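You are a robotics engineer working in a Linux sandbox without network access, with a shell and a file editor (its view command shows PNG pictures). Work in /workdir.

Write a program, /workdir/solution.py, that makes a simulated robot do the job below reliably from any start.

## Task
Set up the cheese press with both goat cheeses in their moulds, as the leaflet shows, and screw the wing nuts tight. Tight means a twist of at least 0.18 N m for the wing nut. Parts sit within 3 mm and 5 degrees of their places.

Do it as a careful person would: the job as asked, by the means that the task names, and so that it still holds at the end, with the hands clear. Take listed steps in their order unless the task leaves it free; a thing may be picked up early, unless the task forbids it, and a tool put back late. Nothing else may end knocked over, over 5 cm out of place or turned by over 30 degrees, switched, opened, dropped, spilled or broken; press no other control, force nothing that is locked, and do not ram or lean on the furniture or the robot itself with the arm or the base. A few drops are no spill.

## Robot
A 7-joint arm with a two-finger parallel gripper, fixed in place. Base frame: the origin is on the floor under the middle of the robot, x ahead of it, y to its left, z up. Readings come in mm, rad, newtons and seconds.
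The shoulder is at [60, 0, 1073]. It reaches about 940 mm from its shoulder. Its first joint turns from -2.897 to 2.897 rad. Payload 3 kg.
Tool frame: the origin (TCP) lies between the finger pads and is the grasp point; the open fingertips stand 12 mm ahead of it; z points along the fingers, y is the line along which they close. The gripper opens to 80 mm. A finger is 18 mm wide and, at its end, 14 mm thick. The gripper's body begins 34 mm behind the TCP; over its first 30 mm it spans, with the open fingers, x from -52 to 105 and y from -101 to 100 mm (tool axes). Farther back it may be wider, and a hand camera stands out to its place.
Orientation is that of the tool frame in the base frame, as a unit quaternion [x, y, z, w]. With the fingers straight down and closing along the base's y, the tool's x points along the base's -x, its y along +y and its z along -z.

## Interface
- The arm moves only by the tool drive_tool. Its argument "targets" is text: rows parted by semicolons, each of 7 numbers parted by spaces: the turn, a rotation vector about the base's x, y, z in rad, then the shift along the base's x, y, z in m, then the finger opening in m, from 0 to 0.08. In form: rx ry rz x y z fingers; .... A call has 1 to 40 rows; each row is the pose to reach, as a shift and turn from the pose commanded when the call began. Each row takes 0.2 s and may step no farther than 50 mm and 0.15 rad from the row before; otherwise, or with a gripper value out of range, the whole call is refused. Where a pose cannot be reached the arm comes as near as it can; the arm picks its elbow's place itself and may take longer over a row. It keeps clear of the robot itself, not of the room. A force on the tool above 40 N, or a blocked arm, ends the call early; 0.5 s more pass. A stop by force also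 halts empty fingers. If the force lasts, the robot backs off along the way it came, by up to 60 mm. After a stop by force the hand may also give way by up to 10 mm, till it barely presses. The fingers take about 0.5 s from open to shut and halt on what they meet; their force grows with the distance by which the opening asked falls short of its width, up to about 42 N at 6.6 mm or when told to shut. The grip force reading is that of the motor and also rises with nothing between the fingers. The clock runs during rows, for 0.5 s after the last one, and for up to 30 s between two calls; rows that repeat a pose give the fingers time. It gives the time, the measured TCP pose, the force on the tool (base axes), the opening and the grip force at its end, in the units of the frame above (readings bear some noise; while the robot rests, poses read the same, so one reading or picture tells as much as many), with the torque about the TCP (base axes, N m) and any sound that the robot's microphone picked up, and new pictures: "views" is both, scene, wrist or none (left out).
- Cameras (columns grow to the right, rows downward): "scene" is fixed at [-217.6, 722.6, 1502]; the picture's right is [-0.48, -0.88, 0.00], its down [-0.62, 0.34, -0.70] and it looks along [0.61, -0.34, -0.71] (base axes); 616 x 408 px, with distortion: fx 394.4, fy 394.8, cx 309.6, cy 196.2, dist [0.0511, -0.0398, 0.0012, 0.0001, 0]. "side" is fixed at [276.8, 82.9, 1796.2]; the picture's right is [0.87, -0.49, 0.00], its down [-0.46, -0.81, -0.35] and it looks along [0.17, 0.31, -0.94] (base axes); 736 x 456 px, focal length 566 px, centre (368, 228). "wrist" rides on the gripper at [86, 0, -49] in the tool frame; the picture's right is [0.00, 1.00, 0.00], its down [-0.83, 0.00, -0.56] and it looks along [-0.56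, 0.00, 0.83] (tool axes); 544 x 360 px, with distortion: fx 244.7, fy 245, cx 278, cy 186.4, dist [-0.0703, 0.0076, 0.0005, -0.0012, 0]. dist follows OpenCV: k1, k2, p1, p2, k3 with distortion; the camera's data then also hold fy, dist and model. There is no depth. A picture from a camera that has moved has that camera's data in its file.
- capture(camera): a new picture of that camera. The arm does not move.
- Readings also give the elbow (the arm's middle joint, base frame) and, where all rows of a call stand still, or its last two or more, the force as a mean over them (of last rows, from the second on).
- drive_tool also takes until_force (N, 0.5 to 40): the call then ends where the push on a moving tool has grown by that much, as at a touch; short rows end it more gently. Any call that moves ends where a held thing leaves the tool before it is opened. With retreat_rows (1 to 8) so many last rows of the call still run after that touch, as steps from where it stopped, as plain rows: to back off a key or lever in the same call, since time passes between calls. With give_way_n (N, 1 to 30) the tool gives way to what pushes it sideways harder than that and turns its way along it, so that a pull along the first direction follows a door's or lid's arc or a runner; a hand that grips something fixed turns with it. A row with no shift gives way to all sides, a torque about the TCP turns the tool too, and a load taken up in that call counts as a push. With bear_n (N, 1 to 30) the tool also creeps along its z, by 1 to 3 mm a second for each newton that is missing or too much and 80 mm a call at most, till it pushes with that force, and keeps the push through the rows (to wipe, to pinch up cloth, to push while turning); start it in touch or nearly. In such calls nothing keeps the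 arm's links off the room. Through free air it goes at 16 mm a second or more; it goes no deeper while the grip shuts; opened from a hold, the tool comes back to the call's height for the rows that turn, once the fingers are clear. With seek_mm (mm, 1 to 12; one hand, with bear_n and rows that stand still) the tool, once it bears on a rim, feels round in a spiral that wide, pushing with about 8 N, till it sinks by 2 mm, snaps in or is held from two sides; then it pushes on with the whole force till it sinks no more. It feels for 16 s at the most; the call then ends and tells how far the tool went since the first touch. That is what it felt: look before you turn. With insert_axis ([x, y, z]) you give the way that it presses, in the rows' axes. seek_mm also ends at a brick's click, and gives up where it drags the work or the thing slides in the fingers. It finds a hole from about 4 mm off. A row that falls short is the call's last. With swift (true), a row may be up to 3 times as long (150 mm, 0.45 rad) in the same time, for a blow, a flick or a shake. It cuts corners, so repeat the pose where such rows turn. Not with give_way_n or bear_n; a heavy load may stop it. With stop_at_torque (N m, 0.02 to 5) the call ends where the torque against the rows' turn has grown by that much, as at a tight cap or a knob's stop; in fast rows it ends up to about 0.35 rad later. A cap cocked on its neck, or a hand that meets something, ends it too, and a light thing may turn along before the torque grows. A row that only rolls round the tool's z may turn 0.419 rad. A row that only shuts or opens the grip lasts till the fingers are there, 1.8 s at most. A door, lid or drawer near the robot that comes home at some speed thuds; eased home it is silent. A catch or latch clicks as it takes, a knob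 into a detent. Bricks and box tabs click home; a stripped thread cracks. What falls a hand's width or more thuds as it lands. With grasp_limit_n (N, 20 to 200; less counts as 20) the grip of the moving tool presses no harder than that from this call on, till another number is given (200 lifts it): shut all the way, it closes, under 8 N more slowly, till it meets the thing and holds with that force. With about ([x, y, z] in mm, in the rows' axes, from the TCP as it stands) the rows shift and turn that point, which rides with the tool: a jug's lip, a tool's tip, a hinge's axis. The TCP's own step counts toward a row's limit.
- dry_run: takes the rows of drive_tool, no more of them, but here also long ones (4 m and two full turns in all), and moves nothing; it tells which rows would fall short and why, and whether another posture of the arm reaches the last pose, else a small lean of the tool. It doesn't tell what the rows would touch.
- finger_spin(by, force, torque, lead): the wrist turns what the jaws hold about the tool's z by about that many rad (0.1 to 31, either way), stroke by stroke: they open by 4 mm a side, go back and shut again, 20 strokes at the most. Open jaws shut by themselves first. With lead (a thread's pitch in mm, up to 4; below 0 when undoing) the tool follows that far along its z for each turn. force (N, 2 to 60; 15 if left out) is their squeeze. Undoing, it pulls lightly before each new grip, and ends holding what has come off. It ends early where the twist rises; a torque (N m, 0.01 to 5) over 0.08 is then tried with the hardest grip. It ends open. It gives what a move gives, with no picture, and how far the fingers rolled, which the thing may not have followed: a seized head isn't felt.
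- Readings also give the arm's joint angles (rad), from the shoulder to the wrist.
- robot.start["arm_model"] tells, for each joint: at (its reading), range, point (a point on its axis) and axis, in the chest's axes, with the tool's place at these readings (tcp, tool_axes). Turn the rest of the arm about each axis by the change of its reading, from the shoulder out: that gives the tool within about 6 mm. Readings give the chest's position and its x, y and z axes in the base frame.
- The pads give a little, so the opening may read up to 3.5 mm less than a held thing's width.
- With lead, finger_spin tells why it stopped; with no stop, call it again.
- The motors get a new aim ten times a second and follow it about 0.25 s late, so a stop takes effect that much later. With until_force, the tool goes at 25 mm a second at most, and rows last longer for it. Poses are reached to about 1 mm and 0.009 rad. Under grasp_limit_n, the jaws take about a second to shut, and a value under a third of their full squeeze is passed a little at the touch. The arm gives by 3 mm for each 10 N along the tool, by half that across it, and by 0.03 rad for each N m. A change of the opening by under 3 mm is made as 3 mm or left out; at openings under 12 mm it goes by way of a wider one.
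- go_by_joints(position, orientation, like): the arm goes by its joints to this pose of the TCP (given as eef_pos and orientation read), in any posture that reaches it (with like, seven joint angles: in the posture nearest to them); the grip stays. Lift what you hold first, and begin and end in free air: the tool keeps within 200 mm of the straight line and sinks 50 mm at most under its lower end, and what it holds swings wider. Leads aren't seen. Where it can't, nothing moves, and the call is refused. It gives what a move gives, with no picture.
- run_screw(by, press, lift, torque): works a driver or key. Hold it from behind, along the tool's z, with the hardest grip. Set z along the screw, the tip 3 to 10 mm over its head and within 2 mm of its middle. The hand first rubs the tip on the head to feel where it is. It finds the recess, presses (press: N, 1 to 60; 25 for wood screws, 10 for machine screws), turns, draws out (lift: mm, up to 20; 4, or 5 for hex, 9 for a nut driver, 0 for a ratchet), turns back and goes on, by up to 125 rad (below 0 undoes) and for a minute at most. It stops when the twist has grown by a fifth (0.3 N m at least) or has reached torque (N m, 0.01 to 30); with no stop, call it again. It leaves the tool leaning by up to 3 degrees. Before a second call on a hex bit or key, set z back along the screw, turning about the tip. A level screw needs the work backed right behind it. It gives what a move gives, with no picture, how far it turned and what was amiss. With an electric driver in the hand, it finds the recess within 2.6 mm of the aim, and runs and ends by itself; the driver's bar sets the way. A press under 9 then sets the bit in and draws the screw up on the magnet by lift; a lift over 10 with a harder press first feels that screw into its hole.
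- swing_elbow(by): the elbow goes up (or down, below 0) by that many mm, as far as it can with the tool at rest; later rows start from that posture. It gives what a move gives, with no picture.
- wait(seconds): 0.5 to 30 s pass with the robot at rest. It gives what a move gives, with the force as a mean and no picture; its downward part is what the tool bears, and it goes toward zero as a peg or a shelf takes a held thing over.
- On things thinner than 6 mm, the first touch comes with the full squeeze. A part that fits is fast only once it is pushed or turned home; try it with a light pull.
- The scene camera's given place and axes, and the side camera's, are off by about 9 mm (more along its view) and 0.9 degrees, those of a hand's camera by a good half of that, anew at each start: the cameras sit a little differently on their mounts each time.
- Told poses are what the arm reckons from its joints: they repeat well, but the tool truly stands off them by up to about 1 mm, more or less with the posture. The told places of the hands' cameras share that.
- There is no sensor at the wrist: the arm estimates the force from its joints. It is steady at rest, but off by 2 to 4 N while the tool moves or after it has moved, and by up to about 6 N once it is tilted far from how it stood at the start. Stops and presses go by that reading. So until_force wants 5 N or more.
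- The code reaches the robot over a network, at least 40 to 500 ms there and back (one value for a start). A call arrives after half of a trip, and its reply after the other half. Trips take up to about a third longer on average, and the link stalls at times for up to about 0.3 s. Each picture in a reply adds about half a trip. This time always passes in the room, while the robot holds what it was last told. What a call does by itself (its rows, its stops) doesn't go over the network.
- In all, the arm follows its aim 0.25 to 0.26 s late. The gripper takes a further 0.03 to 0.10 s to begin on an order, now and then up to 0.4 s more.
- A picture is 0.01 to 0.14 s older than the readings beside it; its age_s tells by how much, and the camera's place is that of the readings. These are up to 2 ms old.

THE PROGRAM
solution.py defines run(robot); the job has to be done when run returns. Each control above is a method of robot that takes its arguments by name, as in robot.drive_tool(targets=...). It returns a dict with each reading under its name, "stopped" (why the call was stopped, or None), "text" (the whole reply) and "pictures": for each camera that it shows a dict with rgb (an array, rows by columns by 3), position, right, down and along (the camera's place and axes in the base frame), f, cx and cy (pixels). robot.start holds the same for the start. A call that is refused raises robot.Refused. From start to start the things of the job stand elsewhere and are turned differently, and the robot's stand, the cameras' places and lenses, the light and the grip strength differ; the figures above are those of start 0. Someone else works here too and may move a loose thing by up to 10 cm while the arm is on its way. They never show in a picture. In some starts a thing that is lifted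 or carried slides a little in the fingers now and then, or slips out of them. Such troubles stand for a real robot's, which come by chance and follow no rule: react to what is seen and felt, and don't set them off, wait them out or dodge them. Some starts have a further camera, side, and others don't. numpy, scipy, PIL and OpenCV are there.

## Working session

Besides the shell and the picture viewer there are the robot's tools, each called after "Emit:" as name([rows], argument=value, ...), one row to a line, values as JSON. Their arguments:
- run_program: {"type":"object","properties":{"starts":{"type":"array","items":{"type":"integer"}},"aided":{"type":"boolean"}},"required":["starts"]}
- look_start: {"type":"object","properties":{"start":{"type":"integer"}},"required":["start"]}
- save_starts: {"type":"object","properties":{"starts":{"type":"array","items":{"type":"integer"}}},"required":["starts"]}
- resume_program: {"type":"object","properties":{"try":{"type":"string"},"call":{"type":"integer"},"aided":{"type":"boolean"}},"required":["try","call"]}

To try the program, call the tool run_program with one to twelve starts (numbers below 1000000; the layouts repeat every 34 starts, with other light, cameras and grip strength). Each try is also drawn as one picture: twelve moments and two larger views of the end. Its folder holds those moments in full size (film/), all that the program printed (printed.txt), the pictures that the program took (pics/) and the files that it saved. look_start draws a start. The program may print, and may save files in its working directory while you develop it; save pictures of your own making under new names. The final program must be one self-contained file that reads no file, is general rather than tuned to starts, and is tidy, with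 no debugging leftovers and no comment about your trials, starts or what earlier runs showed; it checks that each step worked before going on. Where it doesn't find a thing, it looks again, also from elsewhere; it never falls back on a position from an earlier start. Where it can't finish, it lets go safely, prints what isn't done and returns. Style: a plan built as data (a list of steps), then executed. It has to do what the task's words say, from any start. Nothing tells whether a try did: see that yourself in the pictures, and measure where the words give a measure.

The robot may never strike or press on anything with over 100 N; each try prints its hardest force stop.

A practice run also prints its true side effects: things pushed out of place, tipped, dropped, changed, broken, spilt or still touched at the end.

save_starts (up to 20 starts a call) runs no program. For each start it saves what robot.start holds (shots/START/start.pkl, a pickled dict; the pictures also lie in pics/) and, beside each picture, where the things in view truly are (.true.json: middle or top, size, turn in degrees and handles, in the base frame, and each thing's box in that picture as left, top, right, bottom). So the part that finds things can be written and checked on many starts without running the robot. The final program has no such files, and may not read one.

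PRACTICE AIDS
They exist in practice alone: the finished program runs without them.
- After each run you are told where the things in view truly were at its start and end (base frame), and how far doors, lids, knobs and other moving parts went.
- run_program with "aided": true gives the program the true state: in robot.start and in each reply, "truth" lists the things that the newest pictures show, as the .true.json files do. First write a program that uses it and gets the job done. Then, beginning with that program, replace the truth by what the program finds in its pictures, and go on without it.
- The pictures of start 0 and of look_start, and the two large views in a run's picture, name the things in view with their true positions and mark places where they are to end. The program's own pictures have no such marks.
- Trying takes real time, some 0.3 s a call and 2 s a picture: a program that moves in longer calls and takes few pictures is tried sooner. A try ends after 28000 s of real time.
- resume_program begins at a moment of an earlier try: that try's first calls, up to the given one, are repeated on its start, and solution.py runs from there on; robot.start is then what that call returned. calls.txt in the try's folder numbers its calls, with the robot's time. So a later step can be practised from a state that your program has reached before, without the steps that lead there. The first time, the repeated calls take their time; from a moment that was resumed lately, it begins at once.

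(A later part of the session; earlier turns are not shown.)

```bash
cd /workdir && wc -l src/*.py dev/*.py && cat build.sh mk.sh
```

```text
   152 src/a_geom.py
   213 src/b_view.py
    63 src/c_shapes.py
   159 src/d_find.py
   128 src/e_arm.py
   128 src/f_room.py
   193 src/g_bench.py
    59 src/h_grips.py
   182 src/i_moves.py
    71 src/j_screw.py
   102 src/k_job.py
    39 dev/ba.py
    27 dev/collect.py
    73 dev/dims.py
    32 dev/dims2.py
    27 dev/exp1.py
    42 dev/exp2.py
    35 dev/exp3.py
    35 dev/exp4.py
    26 dev/exp5.py
    28 dev/exp6.py
    15 dev/exp7.py
    37 dev/gt.py
    24 dev/handfit.py
    20 dev/lib.py
    37 dev/mock.py
    17 dev/ortho.py
    63 dev/trace.py
  2027 total
#!/bin/bash
cd /workdir; cat src/[a-y]_*.py ${1:-src/z_run.py} > solution.py
#!/bin/bash
cd /workdir; cat dev/trace.py $1 > tmp/main.py; ./build.sh tmp/main.py; (cd tmp; python3 -c "import sys; sys.path.insert(0,'..'); import solution"); date -u
```

```bash
cd /workdir && cat src/a_geom.py src/b_view.py src/c_shapes.py
```

```text
from itertools import chain

import numpy as np
import cv2
from scipy.spatial import ConvexHull, cKDTree
from scipy.spatial.transform import Rotation

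X, Y, Z = np.eye(3)


# ---------------------------------------------------------------- poses

def unit(v):
    return v / np.maximum(np.linalg.norm(v, axis=-1, keepdims=True), 1e-9)


def turn(axis, degrees):
    return Rotation.from_rotvec(unit(np.asarray(axis, float)) * np.radians(degrees)).as_matrix()


def angle(a, b):
    return np.degrees(np.arccos(np.clip(unit(a) @ unit(b), -1, 1)))


def heading(v):
    return np.degrees(np.arctan2(v[1], v[0]))


def shortest_turn(a, b):
    return turn(np.cross(a, b), angle(a, b))


class Pose:
    """A rigid placement: axes R (as columns) and origin p in mm."""

    def __init__(self, R=np.eye(3), p=(0, 0, 0)):
        self.R, self.p = np.array(R, float), np.array(p, float)

    def __matmul__(self, other):
        return Pose(self.R @ other.R, self(other.p))

    def __call__(self, points):
        return np.asarray(points, float) @ self.R.T + self.p

    def inv(self):
        return Pose(self.R.T, -self.R.T @ self.p)

    def shifted(self, by):
        return Pose(self.R, self.p + by)

    def nudged(self, step):
        """Turned about its origin by step[:3] and shifted by step[3:], in the outer axes."""
        return Pose(Rotation.from_rotvec(step[:3]).as_matrix() @ self.R, self.p + step[3:])

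    def step_to(self, other):
        return np.r_[Rotation.from_matrix(other.R @ self.R.T).as_rotvec(), other.p - self.p]

    def tilt(self):
        return angle(self.R[:, 2], Z)


# ---------------------------------------------------------------- solids

class Convex:
    """The convex hull of some points, as face planes and edges."""

    def __init__(self, points):
        self.corners = np.asarray(points, float)
        hull = ConvexHull(self.corners)
        self.planes = np.unique(hull.equations.round(5), axis=0)
        self.triangles, self.normals = self.corners[hull.simplices], hull.equations[:, :3]
        self.edges = [(*self.corners[np.delete(hull.simplices[i], k)], self.normals[i], self.normals[j])
                      for i, near in enumerate(hull.neighbors) for k, j in enumerate(near)
                      if i < j and self.normals[i] @ self.normals[j] < 0.9999]

    def span(self, points, eye, grow):
        """Where the rays from the points (0) to the eye (1) enter and leave the hull."""
        start = points @ self.planes[:, :3].T + (self.planes[:, 3] - grow)
        rate = self.planes[:, :3] @ eye + (self.planes[:, 3] - grow) - start
        at = -start / np.where(np.abs(rate) < 1e-9, 1e-9, rate)
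        return np.where(rate < 0, at, 0).max(1).clip(0), np.where(rate >= 0, at, 1).min(1).clip(None, 1)

    def distance(self, points):
        return (points @ self.planes[:, :3].T + self.planes[:, 3]).max(-1)


def lathe(profile, at=(0, 0), sides=36):
    a = np.arange(sides) * 2 * np.pi / sides
    even = 2 / (1 + np.cos(np.pi / sides))
    return Convex([(at[0] + r * even * c, at[1] + r * even * s, z)
                   for r, z in profile for c, s in zip(np.cos(a), np.sin(a))])


def cylinder(radius, z0, z1, at=(0, 0), sides=36):
    return lathe([(radius, z0), (radius, z1)], at, sides)


def box(xs, ys, zs):
    return Convex([(x, y, z) for x in xs for y in ys for z in zs])


def slab(length, width, z0, z1, corner=0.0):
    arc = np.radians([0, 30, 60, 90])
    return Convex([(sx * (length / 2 - corner + corner * np.cos(a)), sy * (width / 2 - corner + corner * np.sin(a)), z)
                   for sx in (-1, 1) for sy in (-1, 1) for a in arc for z in (z0, z1)])


class Shape:
    """A union of solids, each a convex body followed by the hollows cut from it."""

    def __init__(self, solids, spacing):
        self.solids = solids
        rows = []
        for owner, solid in enumerate(solids):
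            for piece in solid:
                for a, b, n1, n2 in piece.edges:
                    count = max(1, round(np.linalg.norm(b - a) / spacing))
                    rows += [np.r_[a + (b - a) * (i + 0.5) / count, (b - a) / count, n1, n2, piece is not solid[0], owner]
                             for i in range(count)]
        rows = np.array(rows)
        self.points, self.tangents, self.n1, self.n2 = np.split(rows[:, :12], 4, axis=1)
        self.inner, self.owner = rows[:, 12] > 0, rows[:, 13]
        self.sharp = (self.n1 * self.n2).sum(1) < 0.5
        self.corners = np.vstack([solid[0].corners for solid in solids])
        self.centre = (self.corners.min(0) + self.corners.max(0)) / 2
        self.radius = np.linalg.norm(self.corners - self.centre, axis=1).max()
        cloud = np.random.default_rng(0).uniform(self.corners.min(0), self.corners.max(0), (3000, 3))
        self.core = cloud[self.distance(cloud) < -1][:80]
        self.skin = self.points[~self.inner]

    def distance(self, points):
        return np.min([body.distance(points) for body, *_ in self.solids], axis=0)

    def hides(self, points, eye, slack=0.25):
        hidden = np.zeros(len(points), bool)
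        for body, *hollows in self.solids:
            enter, leave = body.span(points, eye, -slack)
            hit = leave > enter
            for hollow in hollows:
                h_enter, h_leave = hollow.span(points, eye, slack)
                hit &= (h_enter > enter) | (h_leave < leave)
            hidden |= hit
        return hidden

    def contour(self, eye):
        """The indices of the edge points that show from the eye, and which of them lie on an outline."""
        sight = eye - self.points
        front1, front2 = (sight * self.n1).sum(1) > 0, (sight * self.n2).sum(1) > 0
        outline = (front1 != front2) & ~self.inner
        index = np.flatnonzero(outline | (self.sharp & (front1 | self.inner)))
        index = index[~self.hides(self.points[index], eye)]
        return index, outline[index]


# ---------------------------------------------------------------- pictures

NOMINAL_MOUNT = Pose(np.c_[Y, unit(np.array([-0.8269, 0, -0.5623])), unit(np.array([-0.5623, 0, 0.8269]))],
                     (86.0, 0.0, -48.8))
TINT_AXES = np.array([[1, 0, -1], [0.56, -1, 0.44], [0, 1, 0]], np.float32)   # warmth, lack of green, lightness


class Thing:
    """A shape at a pose; quality tells how well the pictures last bore it out."""

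    def __init__(self, kind, pose):
        self.kind, self.shape, self.pose = kind, KINDS[kind].shape, pose
        self.quality = 0.0

    def centre(self):
        return self.pose(self.shape.centre)

    def overlaps(self, other):
        return (other.shape.distance((other.pose.inv() @ self.pose)(self.shape.core)) < -2).mean() > 0.15


class Mount:
    """How the hand camera truly sits, relative to where the robot tells it to be."""

    def __init__(self):
        self.error = Pose()


class View:
    """One picture with its camera."""

    def __init__(self, picture, mount, opening):
        axes = Rotation.from_matrix(np.c_[picture["right"], picture["down"], picture["along"]]).as_matrix()
        self.told, self.mount = Pose(axes, picture["position"]), mount
        self.fingers = [Thing("finger", self.tool() @ Pose(turn(Z, a)) @ Pose(p=Y * opening / 2)) for a in (0, 180)]
        self.focal = np.array([picture["f"], picture.get("fy", picture["f"])])
        self.middle = np.array([picture["cx"], picture["cy"]])
        self.dist = np.array(picture.get("dist", np.zeros(5)), float)
        self.rgb = np.asarray(picture["rgb"], np.float32)
        self.size = np.array(self.rgb.shape[1::-1])
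        mix = np.array([[0.3, 0.5, 0.2], [1.0, -1.0, 0.0], [0.4, 0.4, -0.8]], np.float32)
        self.shades = cv2.GaussianBlur(self.rgb @ mix.T, (0, 0), 0.6)
        self.shades /= cv2.GaussianBlur(self.shades[..., 0], (0, 0), 6)[..., None] * 0.7 + 35
        self.tint = np.log(cv2.GaussianBlur(self.rgb, (0, 0), 0.6) + 10) @ TINT_AXES.T
        self.slopes = [cv2.Scharr(self.shades, cv2.CV_32F, *d, scale=1 / 32) for d in ((1, 0), (0, 1))]

    def pose(self):
        return self.told @ self.mount.error

    def tool(self):
        return self.told @ NOMINAL_MOUNT.inv()

    def project(self, points):
        """Pixels of points in the base frame; those outside the lens's field go far off the picture."""
        q = self.pose().inv()(points)
        a, b = np.moveaxis(q[..., :2] / np.maximum(q[..., 2:], 1e-3), -1, 0)
        k1, k2, p1, p2, k3 = self.dist
        r = a * a + b * b
        near = np.minimum(r, 3.0)
        gain = 1 + near * (k1 + near * (k2 + near * k3))
        uv = np.stack([a * gain + 2 * p1 * a * b + p2 * (r + 2 * a * a),
                       b * gain + 2 * p2 * a * b + p1 * (r + 2 * b * b)], -1) * self.focal + self.middle
        return np.where(r[..., None] < 3.0, uv, -1e4)

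    def rays(self, pixels):
        camera = np.array([[self.focal[0], 0, self.middle[0]], [0, self.focal[1], self.middle[1]], [0, 0, 1]])
        flat = cv2.undistortPoints(np.reshape(pixels, (-1, 1, 2)).astype(float), camera, self.dist)[:, 0]
        return unit(np.c_[flat, np.ones(len(flat))]) @ self.pose().R.T

    def on_level(self, pixels, z):
        rays, eye = self.rays(pixels), self.pose().p
        return eye + rays * ((z - eye[2]) / np.minimum(rays[:, 2:], -1e-3))

    def inside(self, uv, margin=3):
        return ((uv >= margin) & (uv <= self.size - 1 - margin)).all(-1)

    def unobstructed(self, points, others=()):
        """Which points lie in the picture, behind neither the fingers nor the other things."""
        return self.inside(self.project(points)) & unhidden(points, self.pose().p, self.fingers + list(others))

    def cover(self, things):
        """A picture that is 1 where the fingers or the things are."""
        mask = np.zeros(self.rgb.shape[:2], np.uint8)
        for thing in self.fingers + things:
            uv = self.project(thing.pose(thing.shape.points))
            for solid in range(len(thing.shape.solids)):
                spots = uv[(thing.shape.owner == solid) & (uv[:, 0] > -1e3)]
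                if len(spots):
                    cv2.fillConvexPoly(mask, cv2.convexHull(spots.round().astype(np.int32)), 1)
        return cv2.dilate(mask, np.ones((3, 3), np.uint8))

    def edge_strength(self, uv, normals):
        """How steeply the picture changes along the normals, less its change across them."""
        gx, gy = (sample(slope, uv) for slope in self.slopes)
        nx, ny = normals[..., :1], normals[..., 1:]
        across, along = ((gx * nx + gy * ny) ** 2).sum(-1), ((gx * ny - gy * nx) ** 2).sum(-1)
        return np.sqrt(np.maximum(across - along, 0))


def unhidden(points, eye, things):
    """Which points show from the eye past the things."""
    free = np.ones(len(points), bool)
    sight = unit(eye - points)
    for thing in things:
        offset = thing.centre() - points
        near = free & (np.linalg.norm(offset - sight * (offset * sight).sum(1, keepdims=True).clip(0), axis=1)
                       < thing.shape.radius + 2)
        if near.any():
            local = thing.pose.inv()
            free[near] = ~thing.shape.hides(local(points[near]), local(eye), -1.5 if thing.kind == "finger" else 0.3)
    return free


def sample(image, uv):
    uv = np.asarray(uv, np.float32)
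    flat = np.zeros((-(-(uv.size // 2) // 1024) * 1024 or 1024, 2), np.float32)
    flat[:uv.size // 2] = uv.reshape(-1, 2)
    values = cv2.remap(image, flat.reshape(-1, 1024, 2), None, cv2.INTER_LINEAR, borderMode=cv2.BORDER_REPLICATE)
    return values.reshape((-1,) + image.shape[2:])[:uv.size // 2].reshape(uv.shape[:-1] + image.shape[2:])


# ---------------------------------------------------------------- fitting shapes to edges

class Contour:
    """The edges of a thing that show in a view."""

    def __init__(self, thing, view, others):
        shape, pose, eye = thing.shape, thing.pose, view.pose().p
        index, outline = shape.contour(pose.inv()(eye))
        keep = view.unobstructed(pose(shape.points[index]), [o for o in others if o is not thing])
        self.thing, self.view, self.points = thing, view, pose(shape.points[index[keep]])
        self.uv = view.project(self.points)
        tangents = view.project(self.points + shape.tangents[index[keep]] @ pose.R.T) - self.uv
        self.weights = np.linalg.norm(tangents, axis=1).clip(0, 8) * np.where(outline[keep], 1.0, 0.5)
        self.normals = unit(tangents[:, ::-1] * (1, -1))
        self.scale = view.focal[0] / max(np.linalg.norm(thing.centre() - eye), 90)

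    def pixels(self, mm):
        return np.clip(mm * self.scale, 1.5, 16)

    def match(self, reach):
        """For each point, the offset to the likeliest edge within reach (pixels), and that edge's clarity."""
        pitch = 0.5 if reach < 5 else 1.0
        offsets = np.arange(-np.ceil(reach / pitch) - 1, np.ceil(reach / pitch) + 1.5) * pitch
        normals = self.normals[:, None]
        strength = self.view.edge_strength(self.uv[:, None] + offsets[:, None] * normals, normals)
        left, mid, right = strength[:, :-2], strength[:, 1:-1], strength[:, 2:]
        clarity = mid ** 2 / (mid ** 2 + 0.035 ** 2) * ((mid >= left) & (mid > right))
        best = (clarity * mid ** 0.3 * np.exp(-(offsets[1:-1] / reach) ** 2)).argmax(1)[:, None]
        left, mid, right, clarity = (np.take_along_axis(a, best, 1)[:, 0] for a in (left, mid, right, clarity))
        between = (right - left) / np.maximum(2 * (2 * mid - left - right), 1e-9)
        return offsets[1:-1][best[:, 0]] + between.clip(-0.5, 0.5) * pitch, clarity

    def rates(self):
        """Pixels along the normals per step of the thing's pose, and per step of the camera's mount."""
        camera = self.view.pose()
        q = camera.inv()(self.points)
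        push = np.c_[self.normals, -(self.normals * q[:, :2]).sum(1) / q[:, 2]] * self.view.focal[0] / q[:, 2:]
        world = push @ camera.R.T
        return (np.c_[np.cross(self.points - self.thing.pose.p, world), world],
                -np.c_[np.cross(q, push), push] @ np.kron(np.eye(2), self.view.mount.error.R.T))


def fit(things, views, others=(), reaches=(5, 3, 2, 1.4, 1, 1), hold=0.0, mount=None):
    """Move the things (and the mount, if given) till their edges lie on those in the views.

    reaches tells how far off, in mm, an edge is sought in each round; hold ties each pose to where it began."""
    size = 6 * len(things) + 6
    begun = [thing.pose for thing in things]
    levers = np.concatenate([[(0.6 * t.shape.radius) ** 2] * 3 + [1] * 3 for t in things] + [[1000] * 3 + [1] * 3])
    ties = levers * np.concatenate([hold + KINDS[t.kind].flat * np.array([1e3, 1e3, 0, 0, 0, 5]) for t in things]
                                   + [np.zeros(6)])
    for reach in reaches:
        rows, misses, weights, scales = [np.zeros((0, size))], [[]], [[]], [[]]
        for i, thing in enumerate(things):
            for contour in contours(thing, views, others):
                miss, clarity = contour.match(contour.pixels(reach))
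                row = np.zeros((len(miss), size))
                row[:, 6 * i:6 * i + 6], by_mount = contour.rates()
                if mount:
                    row[:, -6:] = by_mount
                rows.append(row)
                misses.append(miss)
                weights.append(clarity * contour.weights)
                scales.append(np.full(len(miss), 0.35 * contour.pixels(reach)))
        rows, misses, weights, scales = (np.concatenate(a) for a in (rows, misses, weights, scales))
        pull = ties * np.concatenate([t.pose.step_to(b) for t, b in zip(things, begun)] + [np.zeros(6)])
        step = np.zeros(size)
        for _ in range(4):
            w = weights / (1 + ((misses - rows @ step) / scales) ** 2)
            step = np.linalg.solve(rows.T @ (rows * w[:, None]) + np.diag(ties + levers), rows.T @ (w * misses) + pull)
        for i, thing in enumerate(things):
            thing.pose = thing.pose.nudged(step[6 * i:6 * i + 6])
        if mount:
            mount.error = mount.error.nudged(step[-6:])


def contours(thing, views, others):
    return [c for c in (Contour(thing, view, others) for view in views) if len(c.points)]


def support(thing, views, others=()):
    """The share of the thing's visible edges that the views show, and the length of these edges in mm."""
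    found = total = length = 0.0
    for contour in contours(thing, views, others):
        reach = contour.pixels(1.1)
        miss, clarity = contour.match(reach)
        found += (contour.weights * np.sqrt(clarity) * np.exp(-(miss / (0.87 * reach)) ** 2)).sum()
        total += contour.weights.sum()
        length += contour.weights.sum() / contour.scale
    return found / max(total, 1.0), length


# ---------------------------------------------------------------- the kit, in mm

TABLE_Z, LOOSE_HEIGHT, LEAFLET_H = 740.0, 70.0, 266.0
BOARD_H, BASE_H, ROD_X, ROD_TOP = 8.0, 14.0, 102.0, 123.5
FLOOR_H, SEAT_X = 2.7, 42.0
THREAD_PITCH = 1.25
MOULD_H, CHEESE_H, FOLLOWER_H, BAR_H = 55.0, 34.0, 40.0, 14.0
SIDES = (-1, 1)
WING = [(9, 2.5), (17.2, 5.3), (23, 15), (22, 23.2), (15.2, 24), (9, 14.5)]


def base_solids():
    plate = Convex(np.vstack([box((-120, 120), (-55, 55), (2, BASE_H - 2)).corners,
                              box((-118, 118), (-53, 53), (0, BASE_H)).corners]))
    rods = [lathe([(3.9, BASE_H), (3.9, ROD_TOP - 2), (2.6, ROD_TOP - 0.5)], (s * ROD_X, 0), 12) for s in SIDES]
    pegs = [lathe([(4, BASE_H), (4, BASE_H + 3.5), (1, BASE_H + 7.5)], (a * x, b * y), 8)
            for a in SIDES for b in SIDES for x, y in ((88, 22), (55, 44))]
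    return [[piece] for piece in [plate] + rods + pegs]


class Kind:
    """A kind of thing: its shape and how to look for it.

    levels: heights over the table at which it stands; sections: heights of its telling cross-sections;
    yaws: its headings; tumbles: the tilts at which it may lie when it is not upright."""

    def __init__(self, solids, spacing, levels=(0, BOARD_H), sections=(), yaws=(0,), tumbles=()):
        self.shape = Shape(solids, spacing)
        self.levels, self.sections, self.yaws, self.tumbles = levels, sections, yaws, tumbles
        self.flat = len(levels) == 1


KINDS = {
    "finger": Kind([[box((-9, 9), (0, 14), (-8, 12))],
                    [Convex([(x, y, z) for x in (-10.5, 10.5)
                             for y, z in ((4, -8), (16, -8), (26, -30), (26, -42), (0, -42), (0, -30))])]], 5),
    "base": Kind(base_solids(), 4, (0,), (11,), range(0, 180, 5)),
    "leaflet": Kind([[Convex([(x, y, z) for x in (-210, 210)
                              for y, z in ((0, 1.5), (3, 0), (146, LEAFLET_H), (149, LEAFLET_H - 1.5))])]],
                    12, (0,), (3, 25, 60), range(-45, 46, 3)),
    "mould board": Kind([[box((-130, 130), (-125, 125), (0, BOARD_H))]]
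                        + [[box((s * 60 - 5, s * 60 + 5), (74, 118), (BOARD_H, 16))] for s in SIDES],
                        6, (0,), (7,), range(-44, 45, 4)),
    "curd board": Kind([[box((-95, 95), (-115, 115), (0, BOARD_H))]], 6, (0,), (7,), range(-44, 45, 4)),
    "pan": Kind([[slab(166, 78, 0, 18, 4), slab(162, 74, FLOOR_H, 18, 2)]]
                + [[cylinder(31.2, FLOOR_H, 10, (s * SEAT_X, 0)), lathe([(30.2, FLOOR_H), (30.9, 10)], (s * SEAT_X, 0))]
                   for s in SIDES], 4, sections=(17,), yaws=range(0, 180, 6)),
    "mould": Kind([[lathe([(26.5, 0), (28.1, 2), (28.1, MOULD_H)]), cylinder(25, 4.5, MOULD_H)]],
                  4, sections=(54,), tumbles=(90,)),
    "cheese": Kind([[lathe([(20, 0), (22.1, 0.9), (23, 3), (23, CHEESE_H - 3), (22.1, CHEESE_H - 0.9), (20, CHEESE_H)])]],
                   4, sections=(31,), tumbles=(90,)),
    "bar": Kind([[box((-118, 118), (-15, 15), (0, BAR_H))]
                 + [cylinder(4.75, 0, BAR_H, (s * ROD_X, 0), 16) for s in SIDES]],
                4, (0, BOARD_H, 16), (13,), range(0, 180, 4)),
    "follower": Kind([[lathe([(22.8, 0), (24.1, 1.8), (24.1, 9.3)])],
                      [lathe([(11, 9.3), (11, FOLLOWER_H - 1.5), (9.5, FOLLOWER_H)], sides=24)]],
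                     3, sections=(8, 38), tumbles=(112,)),
    "nut": Kind([[cylinder(9.4, 0, 13.2, sides=20), cylinder(4.4, 0, 13.2, sides=12)]]
                + [[Convex([(s * x, y, z) for x, z in WING for y in (-1.9, 1.9)])] for s in SIDES],
                2, tumbles=(0, 90, 125, 165)),
}
```

```bash
cd /workdir && cat src/d_find.py src/e_arm.py
```

```text
# ---------------------------------------------------------------- finding things

class Palette:
    """The colours of the materials, as mean and spread of the tint, taken relative to the green of the base."""
    TINTS = {
        "table": ((0.71, 0.213, 0.22), (0.07, 0.02, 0.2)),
        "base": ((0.02, 0.0, 0.0), (0.16, 0.07, 0.4)),
        "board": ((0.03, 0.223, 0.0), (0.06, 0.02, 0.25)),
        "leaflet": ((0.29, 0.227, 0.6), (0.06, 0.025, 0.22)),
        "pan": ((0.235, 0.243, 0.2), (0.055, 0.02, 0.35)),
        "mould": ((0.165, 0.235, 0.4), (0.055, 0.02, 0.4)),
        "cheese": ((0.39, 0.206, 0.68), (0.085, 0.022, 0.27)),
        "follower": ((0.78, 0.221, 0.4), (0.1, 0.02, 0.24)),
        "bar": ((0.87, 0.246, 0.05), (0.09, 0.022, 0.24)),
        "nut": ((1.25, 0.04, 0.0), (0.3, 0.09, 0.5)),
    }

    def __init__(self):
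        self.green, self.tints = np.array([-0.28, -0.245, 4.67]), dict(self.TINTS)

    def adapt(self, base, views):
        """Take the light's colour from the base, and the table's colour from the strip before it."""
        def tint(xs, ys, z):
            points = base.pose([(x, y, z) for x in np.linspace(*xs, 15) for y in np.linspace(*ys, 6)])
            return np.median(np.vstack([sample(v.tint, v.project(points[v.unobstructed(points)])) for v in views]), 0)
        self.green = tint((-80, 80), (-40, 40), BASE_H)
        self.tints["table"] = (tint((-250, 250), (-170, -100), 0) - self.green, self.TINTS["table"][1])

    def share(self, kind, tint):
        """How likely the tints are those of that kind of thing rather than of what it lies on."""
        def closeness(name):
            mean, spread = self.tints[name]
            return np.exp(-0.5 * np.square((tint - np.float32(self.green + mean)) / np.float32(spread)).sum(-1))
        material = kind.split()[-1]
        return closeness(material) / (sum(closeness(name) for name in {material, "table", "board"}) + 0.04)

    def match(self, thing, views, others):
        """The mean share of the thing's own colour over what the views show of it."""
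        points = thing.pose(thing.shape.core)
        others = [o for o in others if o is not thing]
        tints = [sample(v.tint, v.project(points[v.unobstructed(points, others)])) for v in views]
        shares = self.share(thing.kind, np.vstack(tints + [np.zeros((0, 3))]))
        return shares.mean() if len(shares) else 0.0


class Search:
    """Looks for one kind of thing within reach (along x and y) of a pose on the table."""
    CELL = 3.0

    def __init__(self, kind, views, others, palette, middle, reach):
        self.kind, self.views, self.others, self.palette, self.middle = kind, views, list(others), palette, middle
        self.grid = np.moveaxis(np.mgrid[-reach[0]:reach[0]:self.CELL, -reach[1]:reach[1]:self.CELL, :1], 0, -1)[:, :, 0]
        tall = [o for o in others if "board" not in o.kind or "board" in kind]
        frees = [1.0 - view.cover(tall) for view in views]
        self.votes = [np.float32(np.dstack([palette.share(kind, v.tint) * free, free])) for v, free in zip(views, frees)]

    def overhead(self, z):
        """What the views agree on at that height: the share of the colour, and the edges' doubled direction."""
        total = np.zeros(self.grid.shape[:2] + (4,), np.float32)
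        points = self.middle(self.grid + Z * z)
        for view, vote in zip(self.views, self.votes):
            uv = view.project(points)
            seen, shades = sample(vote, uv) * view.inside(uv)[..., None], sample(view.shades, uv)
            gx, gy = (cv2.Scharr(shades, cv2.CV_32F, *d, scale=1 / 32) for d in ((0, 1), (1, 0)))
            xx, yy, xy = (cv2.transform(a * b, np.ones((1, 3))) for a, b in ((gx, gx), (gy, gy), (gx, gy)))
            gain = seen[..., 1] / (xx + yy + 0.05 ** 2)
            total += np.dstack([seen, (xx - yy) * gain, 2 * xy * gain])
        return [total[..., i] / (total[..., 1] + 0.5) for i in (0, 2, 3)]

    def peaks(self, score, least):
        found = np.argwhere((score == cv2.dilate(score, np.ones((9, 9)))) & (score > max(least, 0.12 * score.max())))
        return sorted(map(tuple, found), key=lambda peak: -score[peak])[:6]

    def upright(self):
        """Groups of poses to start from, around the places where the shape's cross-sections match."""
        kind = KINDS[self.kind]
        half = int(min(kind.shape.radius * 1.2 + 15, 230) / self.CELL)
        patch = np.moveaxis(np.mgrid[-half:half + 1, -half:half + 1, :1], 0, -1).reshape(-1, 3) * self.CELL
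        scores = np.zeros((len(kind.levels), len(kind.yaws)) + self.grid.shape[:2], np.float32)
        for z in kind.sections:
            layers = [self.overhead(level + z) for level in kind.levels]
            section = np.float32(kind.shape.distance(patch + Z * z)).reshape(2 * half + 1, -1)
            for i, yaw in enumerate(kind.yaws):
                distance = cv2.warpAffine(section, cv2.getRotationMatrix2D((half, half), yaw, 1), section.shape,
                                          borderValue=99)
                nx, ny = np.gradient(distance.clip(None, 20), self.CELL)
                inside, ring = distance < self.CELL / 2, (distance > 4) & (distance < 14)
                band = np.exp(-0.5 * (distance / 2.5) ** 2)
                band /= (band * (nx * nx + ny * ny)).sum()
                kernels = inside / inside.sum() - 0.5 * ring / ring.sum(), band * (nx * nx - ny * ny), band * 2 * nx * ny
                for j, layer in enumerate(layers):
                    colour, a, b = (cv2.filter2D(image, -1, kernel, borderType=cv2.BORDER_CONSTANT)
                                    for image, kernel in zip(layer, kernels))
                    scores[j, i] += colour.clip(0) * (a + b + 0.03).clip(0)
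        for x, y in self.peaks(scores.max((0, 1)), 0.01):
            j, i = np.unravel_index(scores[..., x, y].argmax(), scores.shape[:2])
            pose = self.middle @ Pose(turn(Z, kind.yaws[i]), self.grid[x, y] + Z * kind.levels[j])
            yield leanings(self.kind, pose)

    def tumbled(self):
        """Groups of poses to start from, in all attitudes, around the patches of the thing's colour."""
        shape = KINDS[self.kind].shape
        height = BOARD_H / 2 + 0.4 * shape.radius
        patches = cv2.GaussianBlur(self.overhead(height)[0], (0, 0), 0.45 * shape.radius / self.CELL)
        for peak in self.peaks(patches, 0.12):
            yield attitudes(self.kind, self.middle(self.grid[peak] + Z * height))

    def find(self, count):
        """Up to so many things that the views bear out."""
        kind, found = KINDS[self.kind], []
        for groups, reach in [(self.upright, max(5, kind.shape.radius / 22))] * bool(kind.sections) + [(self.tumbled, 9)] * bool(kind.tumbles):
            for poses in groups():
                centre = poses[0](kind.shape.centre)
                if any(np.linalg.norm(t.centre() - centre) < 0.7 * kind.shape.radius for t in found):
                    continue
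                thing = best_fit(self.kind, poses, self.views, self.others + found, self.palette, reach)
                if thing.quality > 0.3 and not any(thing.overlaps(o) for o in self.others + found):
                    found = sorted(found + [thing], key=lambda t: -t.quality)[:count]
                if len(found) == count and found[-1].quality > 0.42:
                    return found
        return found


def leanings(kind, pose):
    """The pose, and others near it: slid along its length, or leaning as on a board's edge."""
    length, width, height = KINDS[kind].shape.corners.max(0)
    top = Pose(p=Z * height)
    slides = [Pose(p=X * k * length / 14) for k in (-3, -2, -1, 1, 2, 3) if length > 90]
    leans = [top @ Pose(turn(X, 220 * i / width) @ turn(Y, 260 * j / length)) @ top.inv()
             for i in range(-2, 3) for j in range(-2, 3) if 0 < i * i + j * j < 8 and not KINDS[kind].flat]
    return [pose] + [pose @ change for change in slides + leans]


def attitudes(kind, centre):
    """Poses in all the ways in which a thing may lie with its middle there."""
    turns = [turn(Z, yaw) @ turn(X, tilt) for tilt in KINDS[kind].tumbles for yaw in range(0, 360 if tilt else 180, 30)]
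    return [Pose(R, centre - R @ KINDS[kind].shape.centre) for R in turns]


def best_views(thing, views, count=5):
    """The views that show most of the thing, from nearest."""
    points = thing.pose(thing.shape.core)
    worth = [v.unobstructed(points).mean() / np.linalg.norm(v.pose().p - thing.centre()) for v in views]
    return [views[i] for i in np.argsort(worth)[::-1][:count] if worth[i] > 0.25 * max(worth)]


def best_fit(kind, poses, views, others, palette, reach=5):
    """The thing, fitted from each of the poses, at the one whose edges and colour the views bear out best."""
    trials = [Thing(kind, pose) for pose in poses]
    views = best_views(trials[0], views)
    for reaches, keep in (((reach, 0.75 * reach, 3.5), 6), ((3.5, 3, 2, 1.4, 1, 1), 1)):
        for thing in trials:
            fit([thing], views, others, reaches)
            thing.edges,thing.colour=support(thing, views, others)[0],palette.match(thing, views, others)
            thing.quality = thing.edges * min(1, thing.colour / 0.5) ** 0.5
        trials = sorted(trials, key=lambda thing: -thing.quality)[:keep]
    return trials[0]


# ---------------------------------------------------------------- the arm

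DOWN = np.diag([-1.0, 1.0, -1.0])
OPEN, RELEASE = 80.0, 9.0


class Setback(Exception):
    """A step did not go as it should; the text says what was seen or felt."""


class Kinematics:
    """Works out joint angles for many tool poses at once."""

    def __init__(self, start):
        model = start["arm_model"]
        chest = Pose(np.transpose(start["chest axes"]), start["chest position"])
        self.at, self.range = np.array(model["at"]), np.array(model["range"])
        self.points, self.axes = chest(model["point"]), unit(np.array(model["axis"])) @ chest.R.T
        self.tool = Pose(Rotation.from_quat(start["orientation"]).as_matrix(), start["eef_pos"])
        self.shoulder = self.points[0]

    def chain(self, q):
        R, p = np.tile(np.eye(3), (len(q), 1, 1)), np.zeros((len(q), 3))
        axes, points = [], []
        for axis, point, change in zip(self.axes, self.points, (q - self.at).T):
            axes.append(R @ axis)
            points.append(R @ point + p)
            R = R @ Rotation.from_rotvec(change[:, None] * axis).as_matrix()
            p = points[-1] - R @ point
        return R @ self.tool.R, R @ self.tool.p + p, np.stack(axes, 1), np.stack(points, 1)

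    def azimuth(self, p):
        return heading((p - self.shoulder).T)

    def upright_at(self, p, yaw=0.0):
        """Fingers straight down at p, with the camera toward the robot when yaw is 0."""
        return Pose(turn(Z, self.azimuth(np.asarray(p)) + yaw) @ DOWN, p)

    def solve(self, poses):
        """Joint angles with the elbow up, and how far they stay from their stops (below 0: out of reach)."""
        goal_R, goal_p = np.array([pose.R for pose in poses]), np.array([pose.p for pose in poses])
        q = np.tile([0.0, 0.5, 0.0, 1.8, 0.0, 0.85, 0.0], (len(poses), 1))
        q[:, 0] = np.radians(self.azimuth(goal_p))
        low, high = self.range.T.copy()
        low[3], middle = 0.5, self.range[6].mean()
        for i in range(24):
            R, p, axes, points = self.chain(q)
            miss = np.c_[(goal_p - p) / 400, Rotation.from_matrix(goal_R @ R.transpose(0, 2, 1)).as_rotvec()]
            if i == 0:
                spin = goal_R.transpose(0, 2, 1) @ R
                q[:, 6] -= np.arctan2(spin[:, 1, 0] - spin[:, 0, 1], spin[:, 0, 0] + spin[:, 1, 1])
                continue
            rates = np.concatenate([np.cross(axes, p[:, None] - points) / 400, axes], 2)
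            rates[:, 2] = 0
            step = rates @ np.linalg.solve(rates.transpose(0, 2, 1) @ rates + 0.05 * 0.7 ** i * np.eye(6), miss[..., None])
            q[:, :6] = (q[:, :6] + step[:, :6, 0].clip(-0.4, 0.4)).clip(low[:6], high[:6])
            q[:, 6] = (q[:, 6] + step[:, 6, 0] - middle + np.pi) % (2 * np.pi) + middle - np.pi
        error = np.linalg.norm(miss, axis=1)
        return q, np.where(error < 0.002, np.minimum(q - low, high - q).min(1), -error - 0.1)


class Hand:
    """Drives the tool and keeps its latest readings."""

    def __init__(self, robot):
        self.robot, self.arm, self.mount = robot, Kinematics(robot.start), Mount()
        self.opening, self.bias = OPEN, Pose()
        self.read(robot.start)

    def read(self, reply):
        self.reply, self.view = reply, None
        told = Pose(Rotation.from_quat(reply["orientation"]).as_matrix(), reply["eef_pos"])
        self.pose = Pose(self.bias.R @ told.R, told.p + self.bias.p)
        self.width, self.force = reply["grip_width"], np.array(reply["wrist_force"])
        self.joints = np.array(reply["joint angles"])
        if "wrist" in (reply.get("pictures") or {}):
            self.see(reply["pictures"]["wrist"])

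    def see(self, picture):
        """The camera's told place is finer than the tool's, so it also corrects the latter."""
        self.view = View(picture, self.mount, self.width)
        seen = self.view.tool()
        self.bias = self.bias.nudged(0.5 * self.pose.step_to(seen))
        self.pose = seen
        return self.view

    def look(self):
        return self.view or self.see(self.robot.capture(camera="wrist")["pictures"]["wrist"])

    def drive(self, poses, openings=None, origin=None, **options):
        """Run through the poses, one a row, and tell why the robot stopped early, if it did.

        origin is the pose last asked for, where a load keeps the tool off it."""
        openings = [self.opening] * len(poses) if openings is None else openings
        for first in range(0, len(poses), 40):
            start = origin if origin and not first else self.pose
            rows = [np.r_[start.step_to(pose) * (1, 1, 1, 1e-3, 1e-3, 1e-3), opening / 1000]
                    for pose, opening in zip(poses[first:first + 40], openings[first:])]
            extra = {k: v for k, v in options.items() if k != "views" or first + 40 >= len(poses)}
            self.read(self.robot.drive_tool(targets=";".join(" ".join(f"{v:.6f}" for v in row) for row in rows), **extra))
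            self.opening = openings[first + len(rows) - 1]
            if self.reply["stopped"]:
                break
        return self.reply["stopped"]

    def line(self, goal, pace=30.0, settle=1, **options):
        return self.drive(between(self.pose, goal, pace) + [goal] * settle, **options)

    def grip(self, opening, rows=2, **options):
        return self.drive([self.pose] * rows, [float(np.clip(opening, 0, OPEN))] * rows, **options)


def between(a, b, pace=30.0, twist=None, ease=False):
    """Poses along the straight way from a to b; twist is the roll about the tool's z, in degrees."""
    swing = shortest_turn(a.R[:, 2], b.R[:, 2])
    rest = (swing @ a.R).T @ b.R
    roll = heading(rest[:, 0])
    if twist is not None:
        roll += 360 * round((twist - roll) / 360)
    swing = Rotation.from_matrix(swing).as_rotvec()
    count = max(np.linalg.norm(b.p - a.p) / pace, np.hypot(np.linalg.norm(swing), np.radians(roll)) / 0.13, 1)
    speeds = np.ones(int(np.ceil(count)))
    if ease and count > 2:
        speeds = np.r_[0.4, speeds, 0.4]
    return [Pose(Rotation.from_rotvec(swing * t).as_matrix() @ a.R @ turn(Z, roll * t), a.p + (b.p - a.p) * t)
            for t in np.cumsum(speeds) / speeds.sum()]
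```

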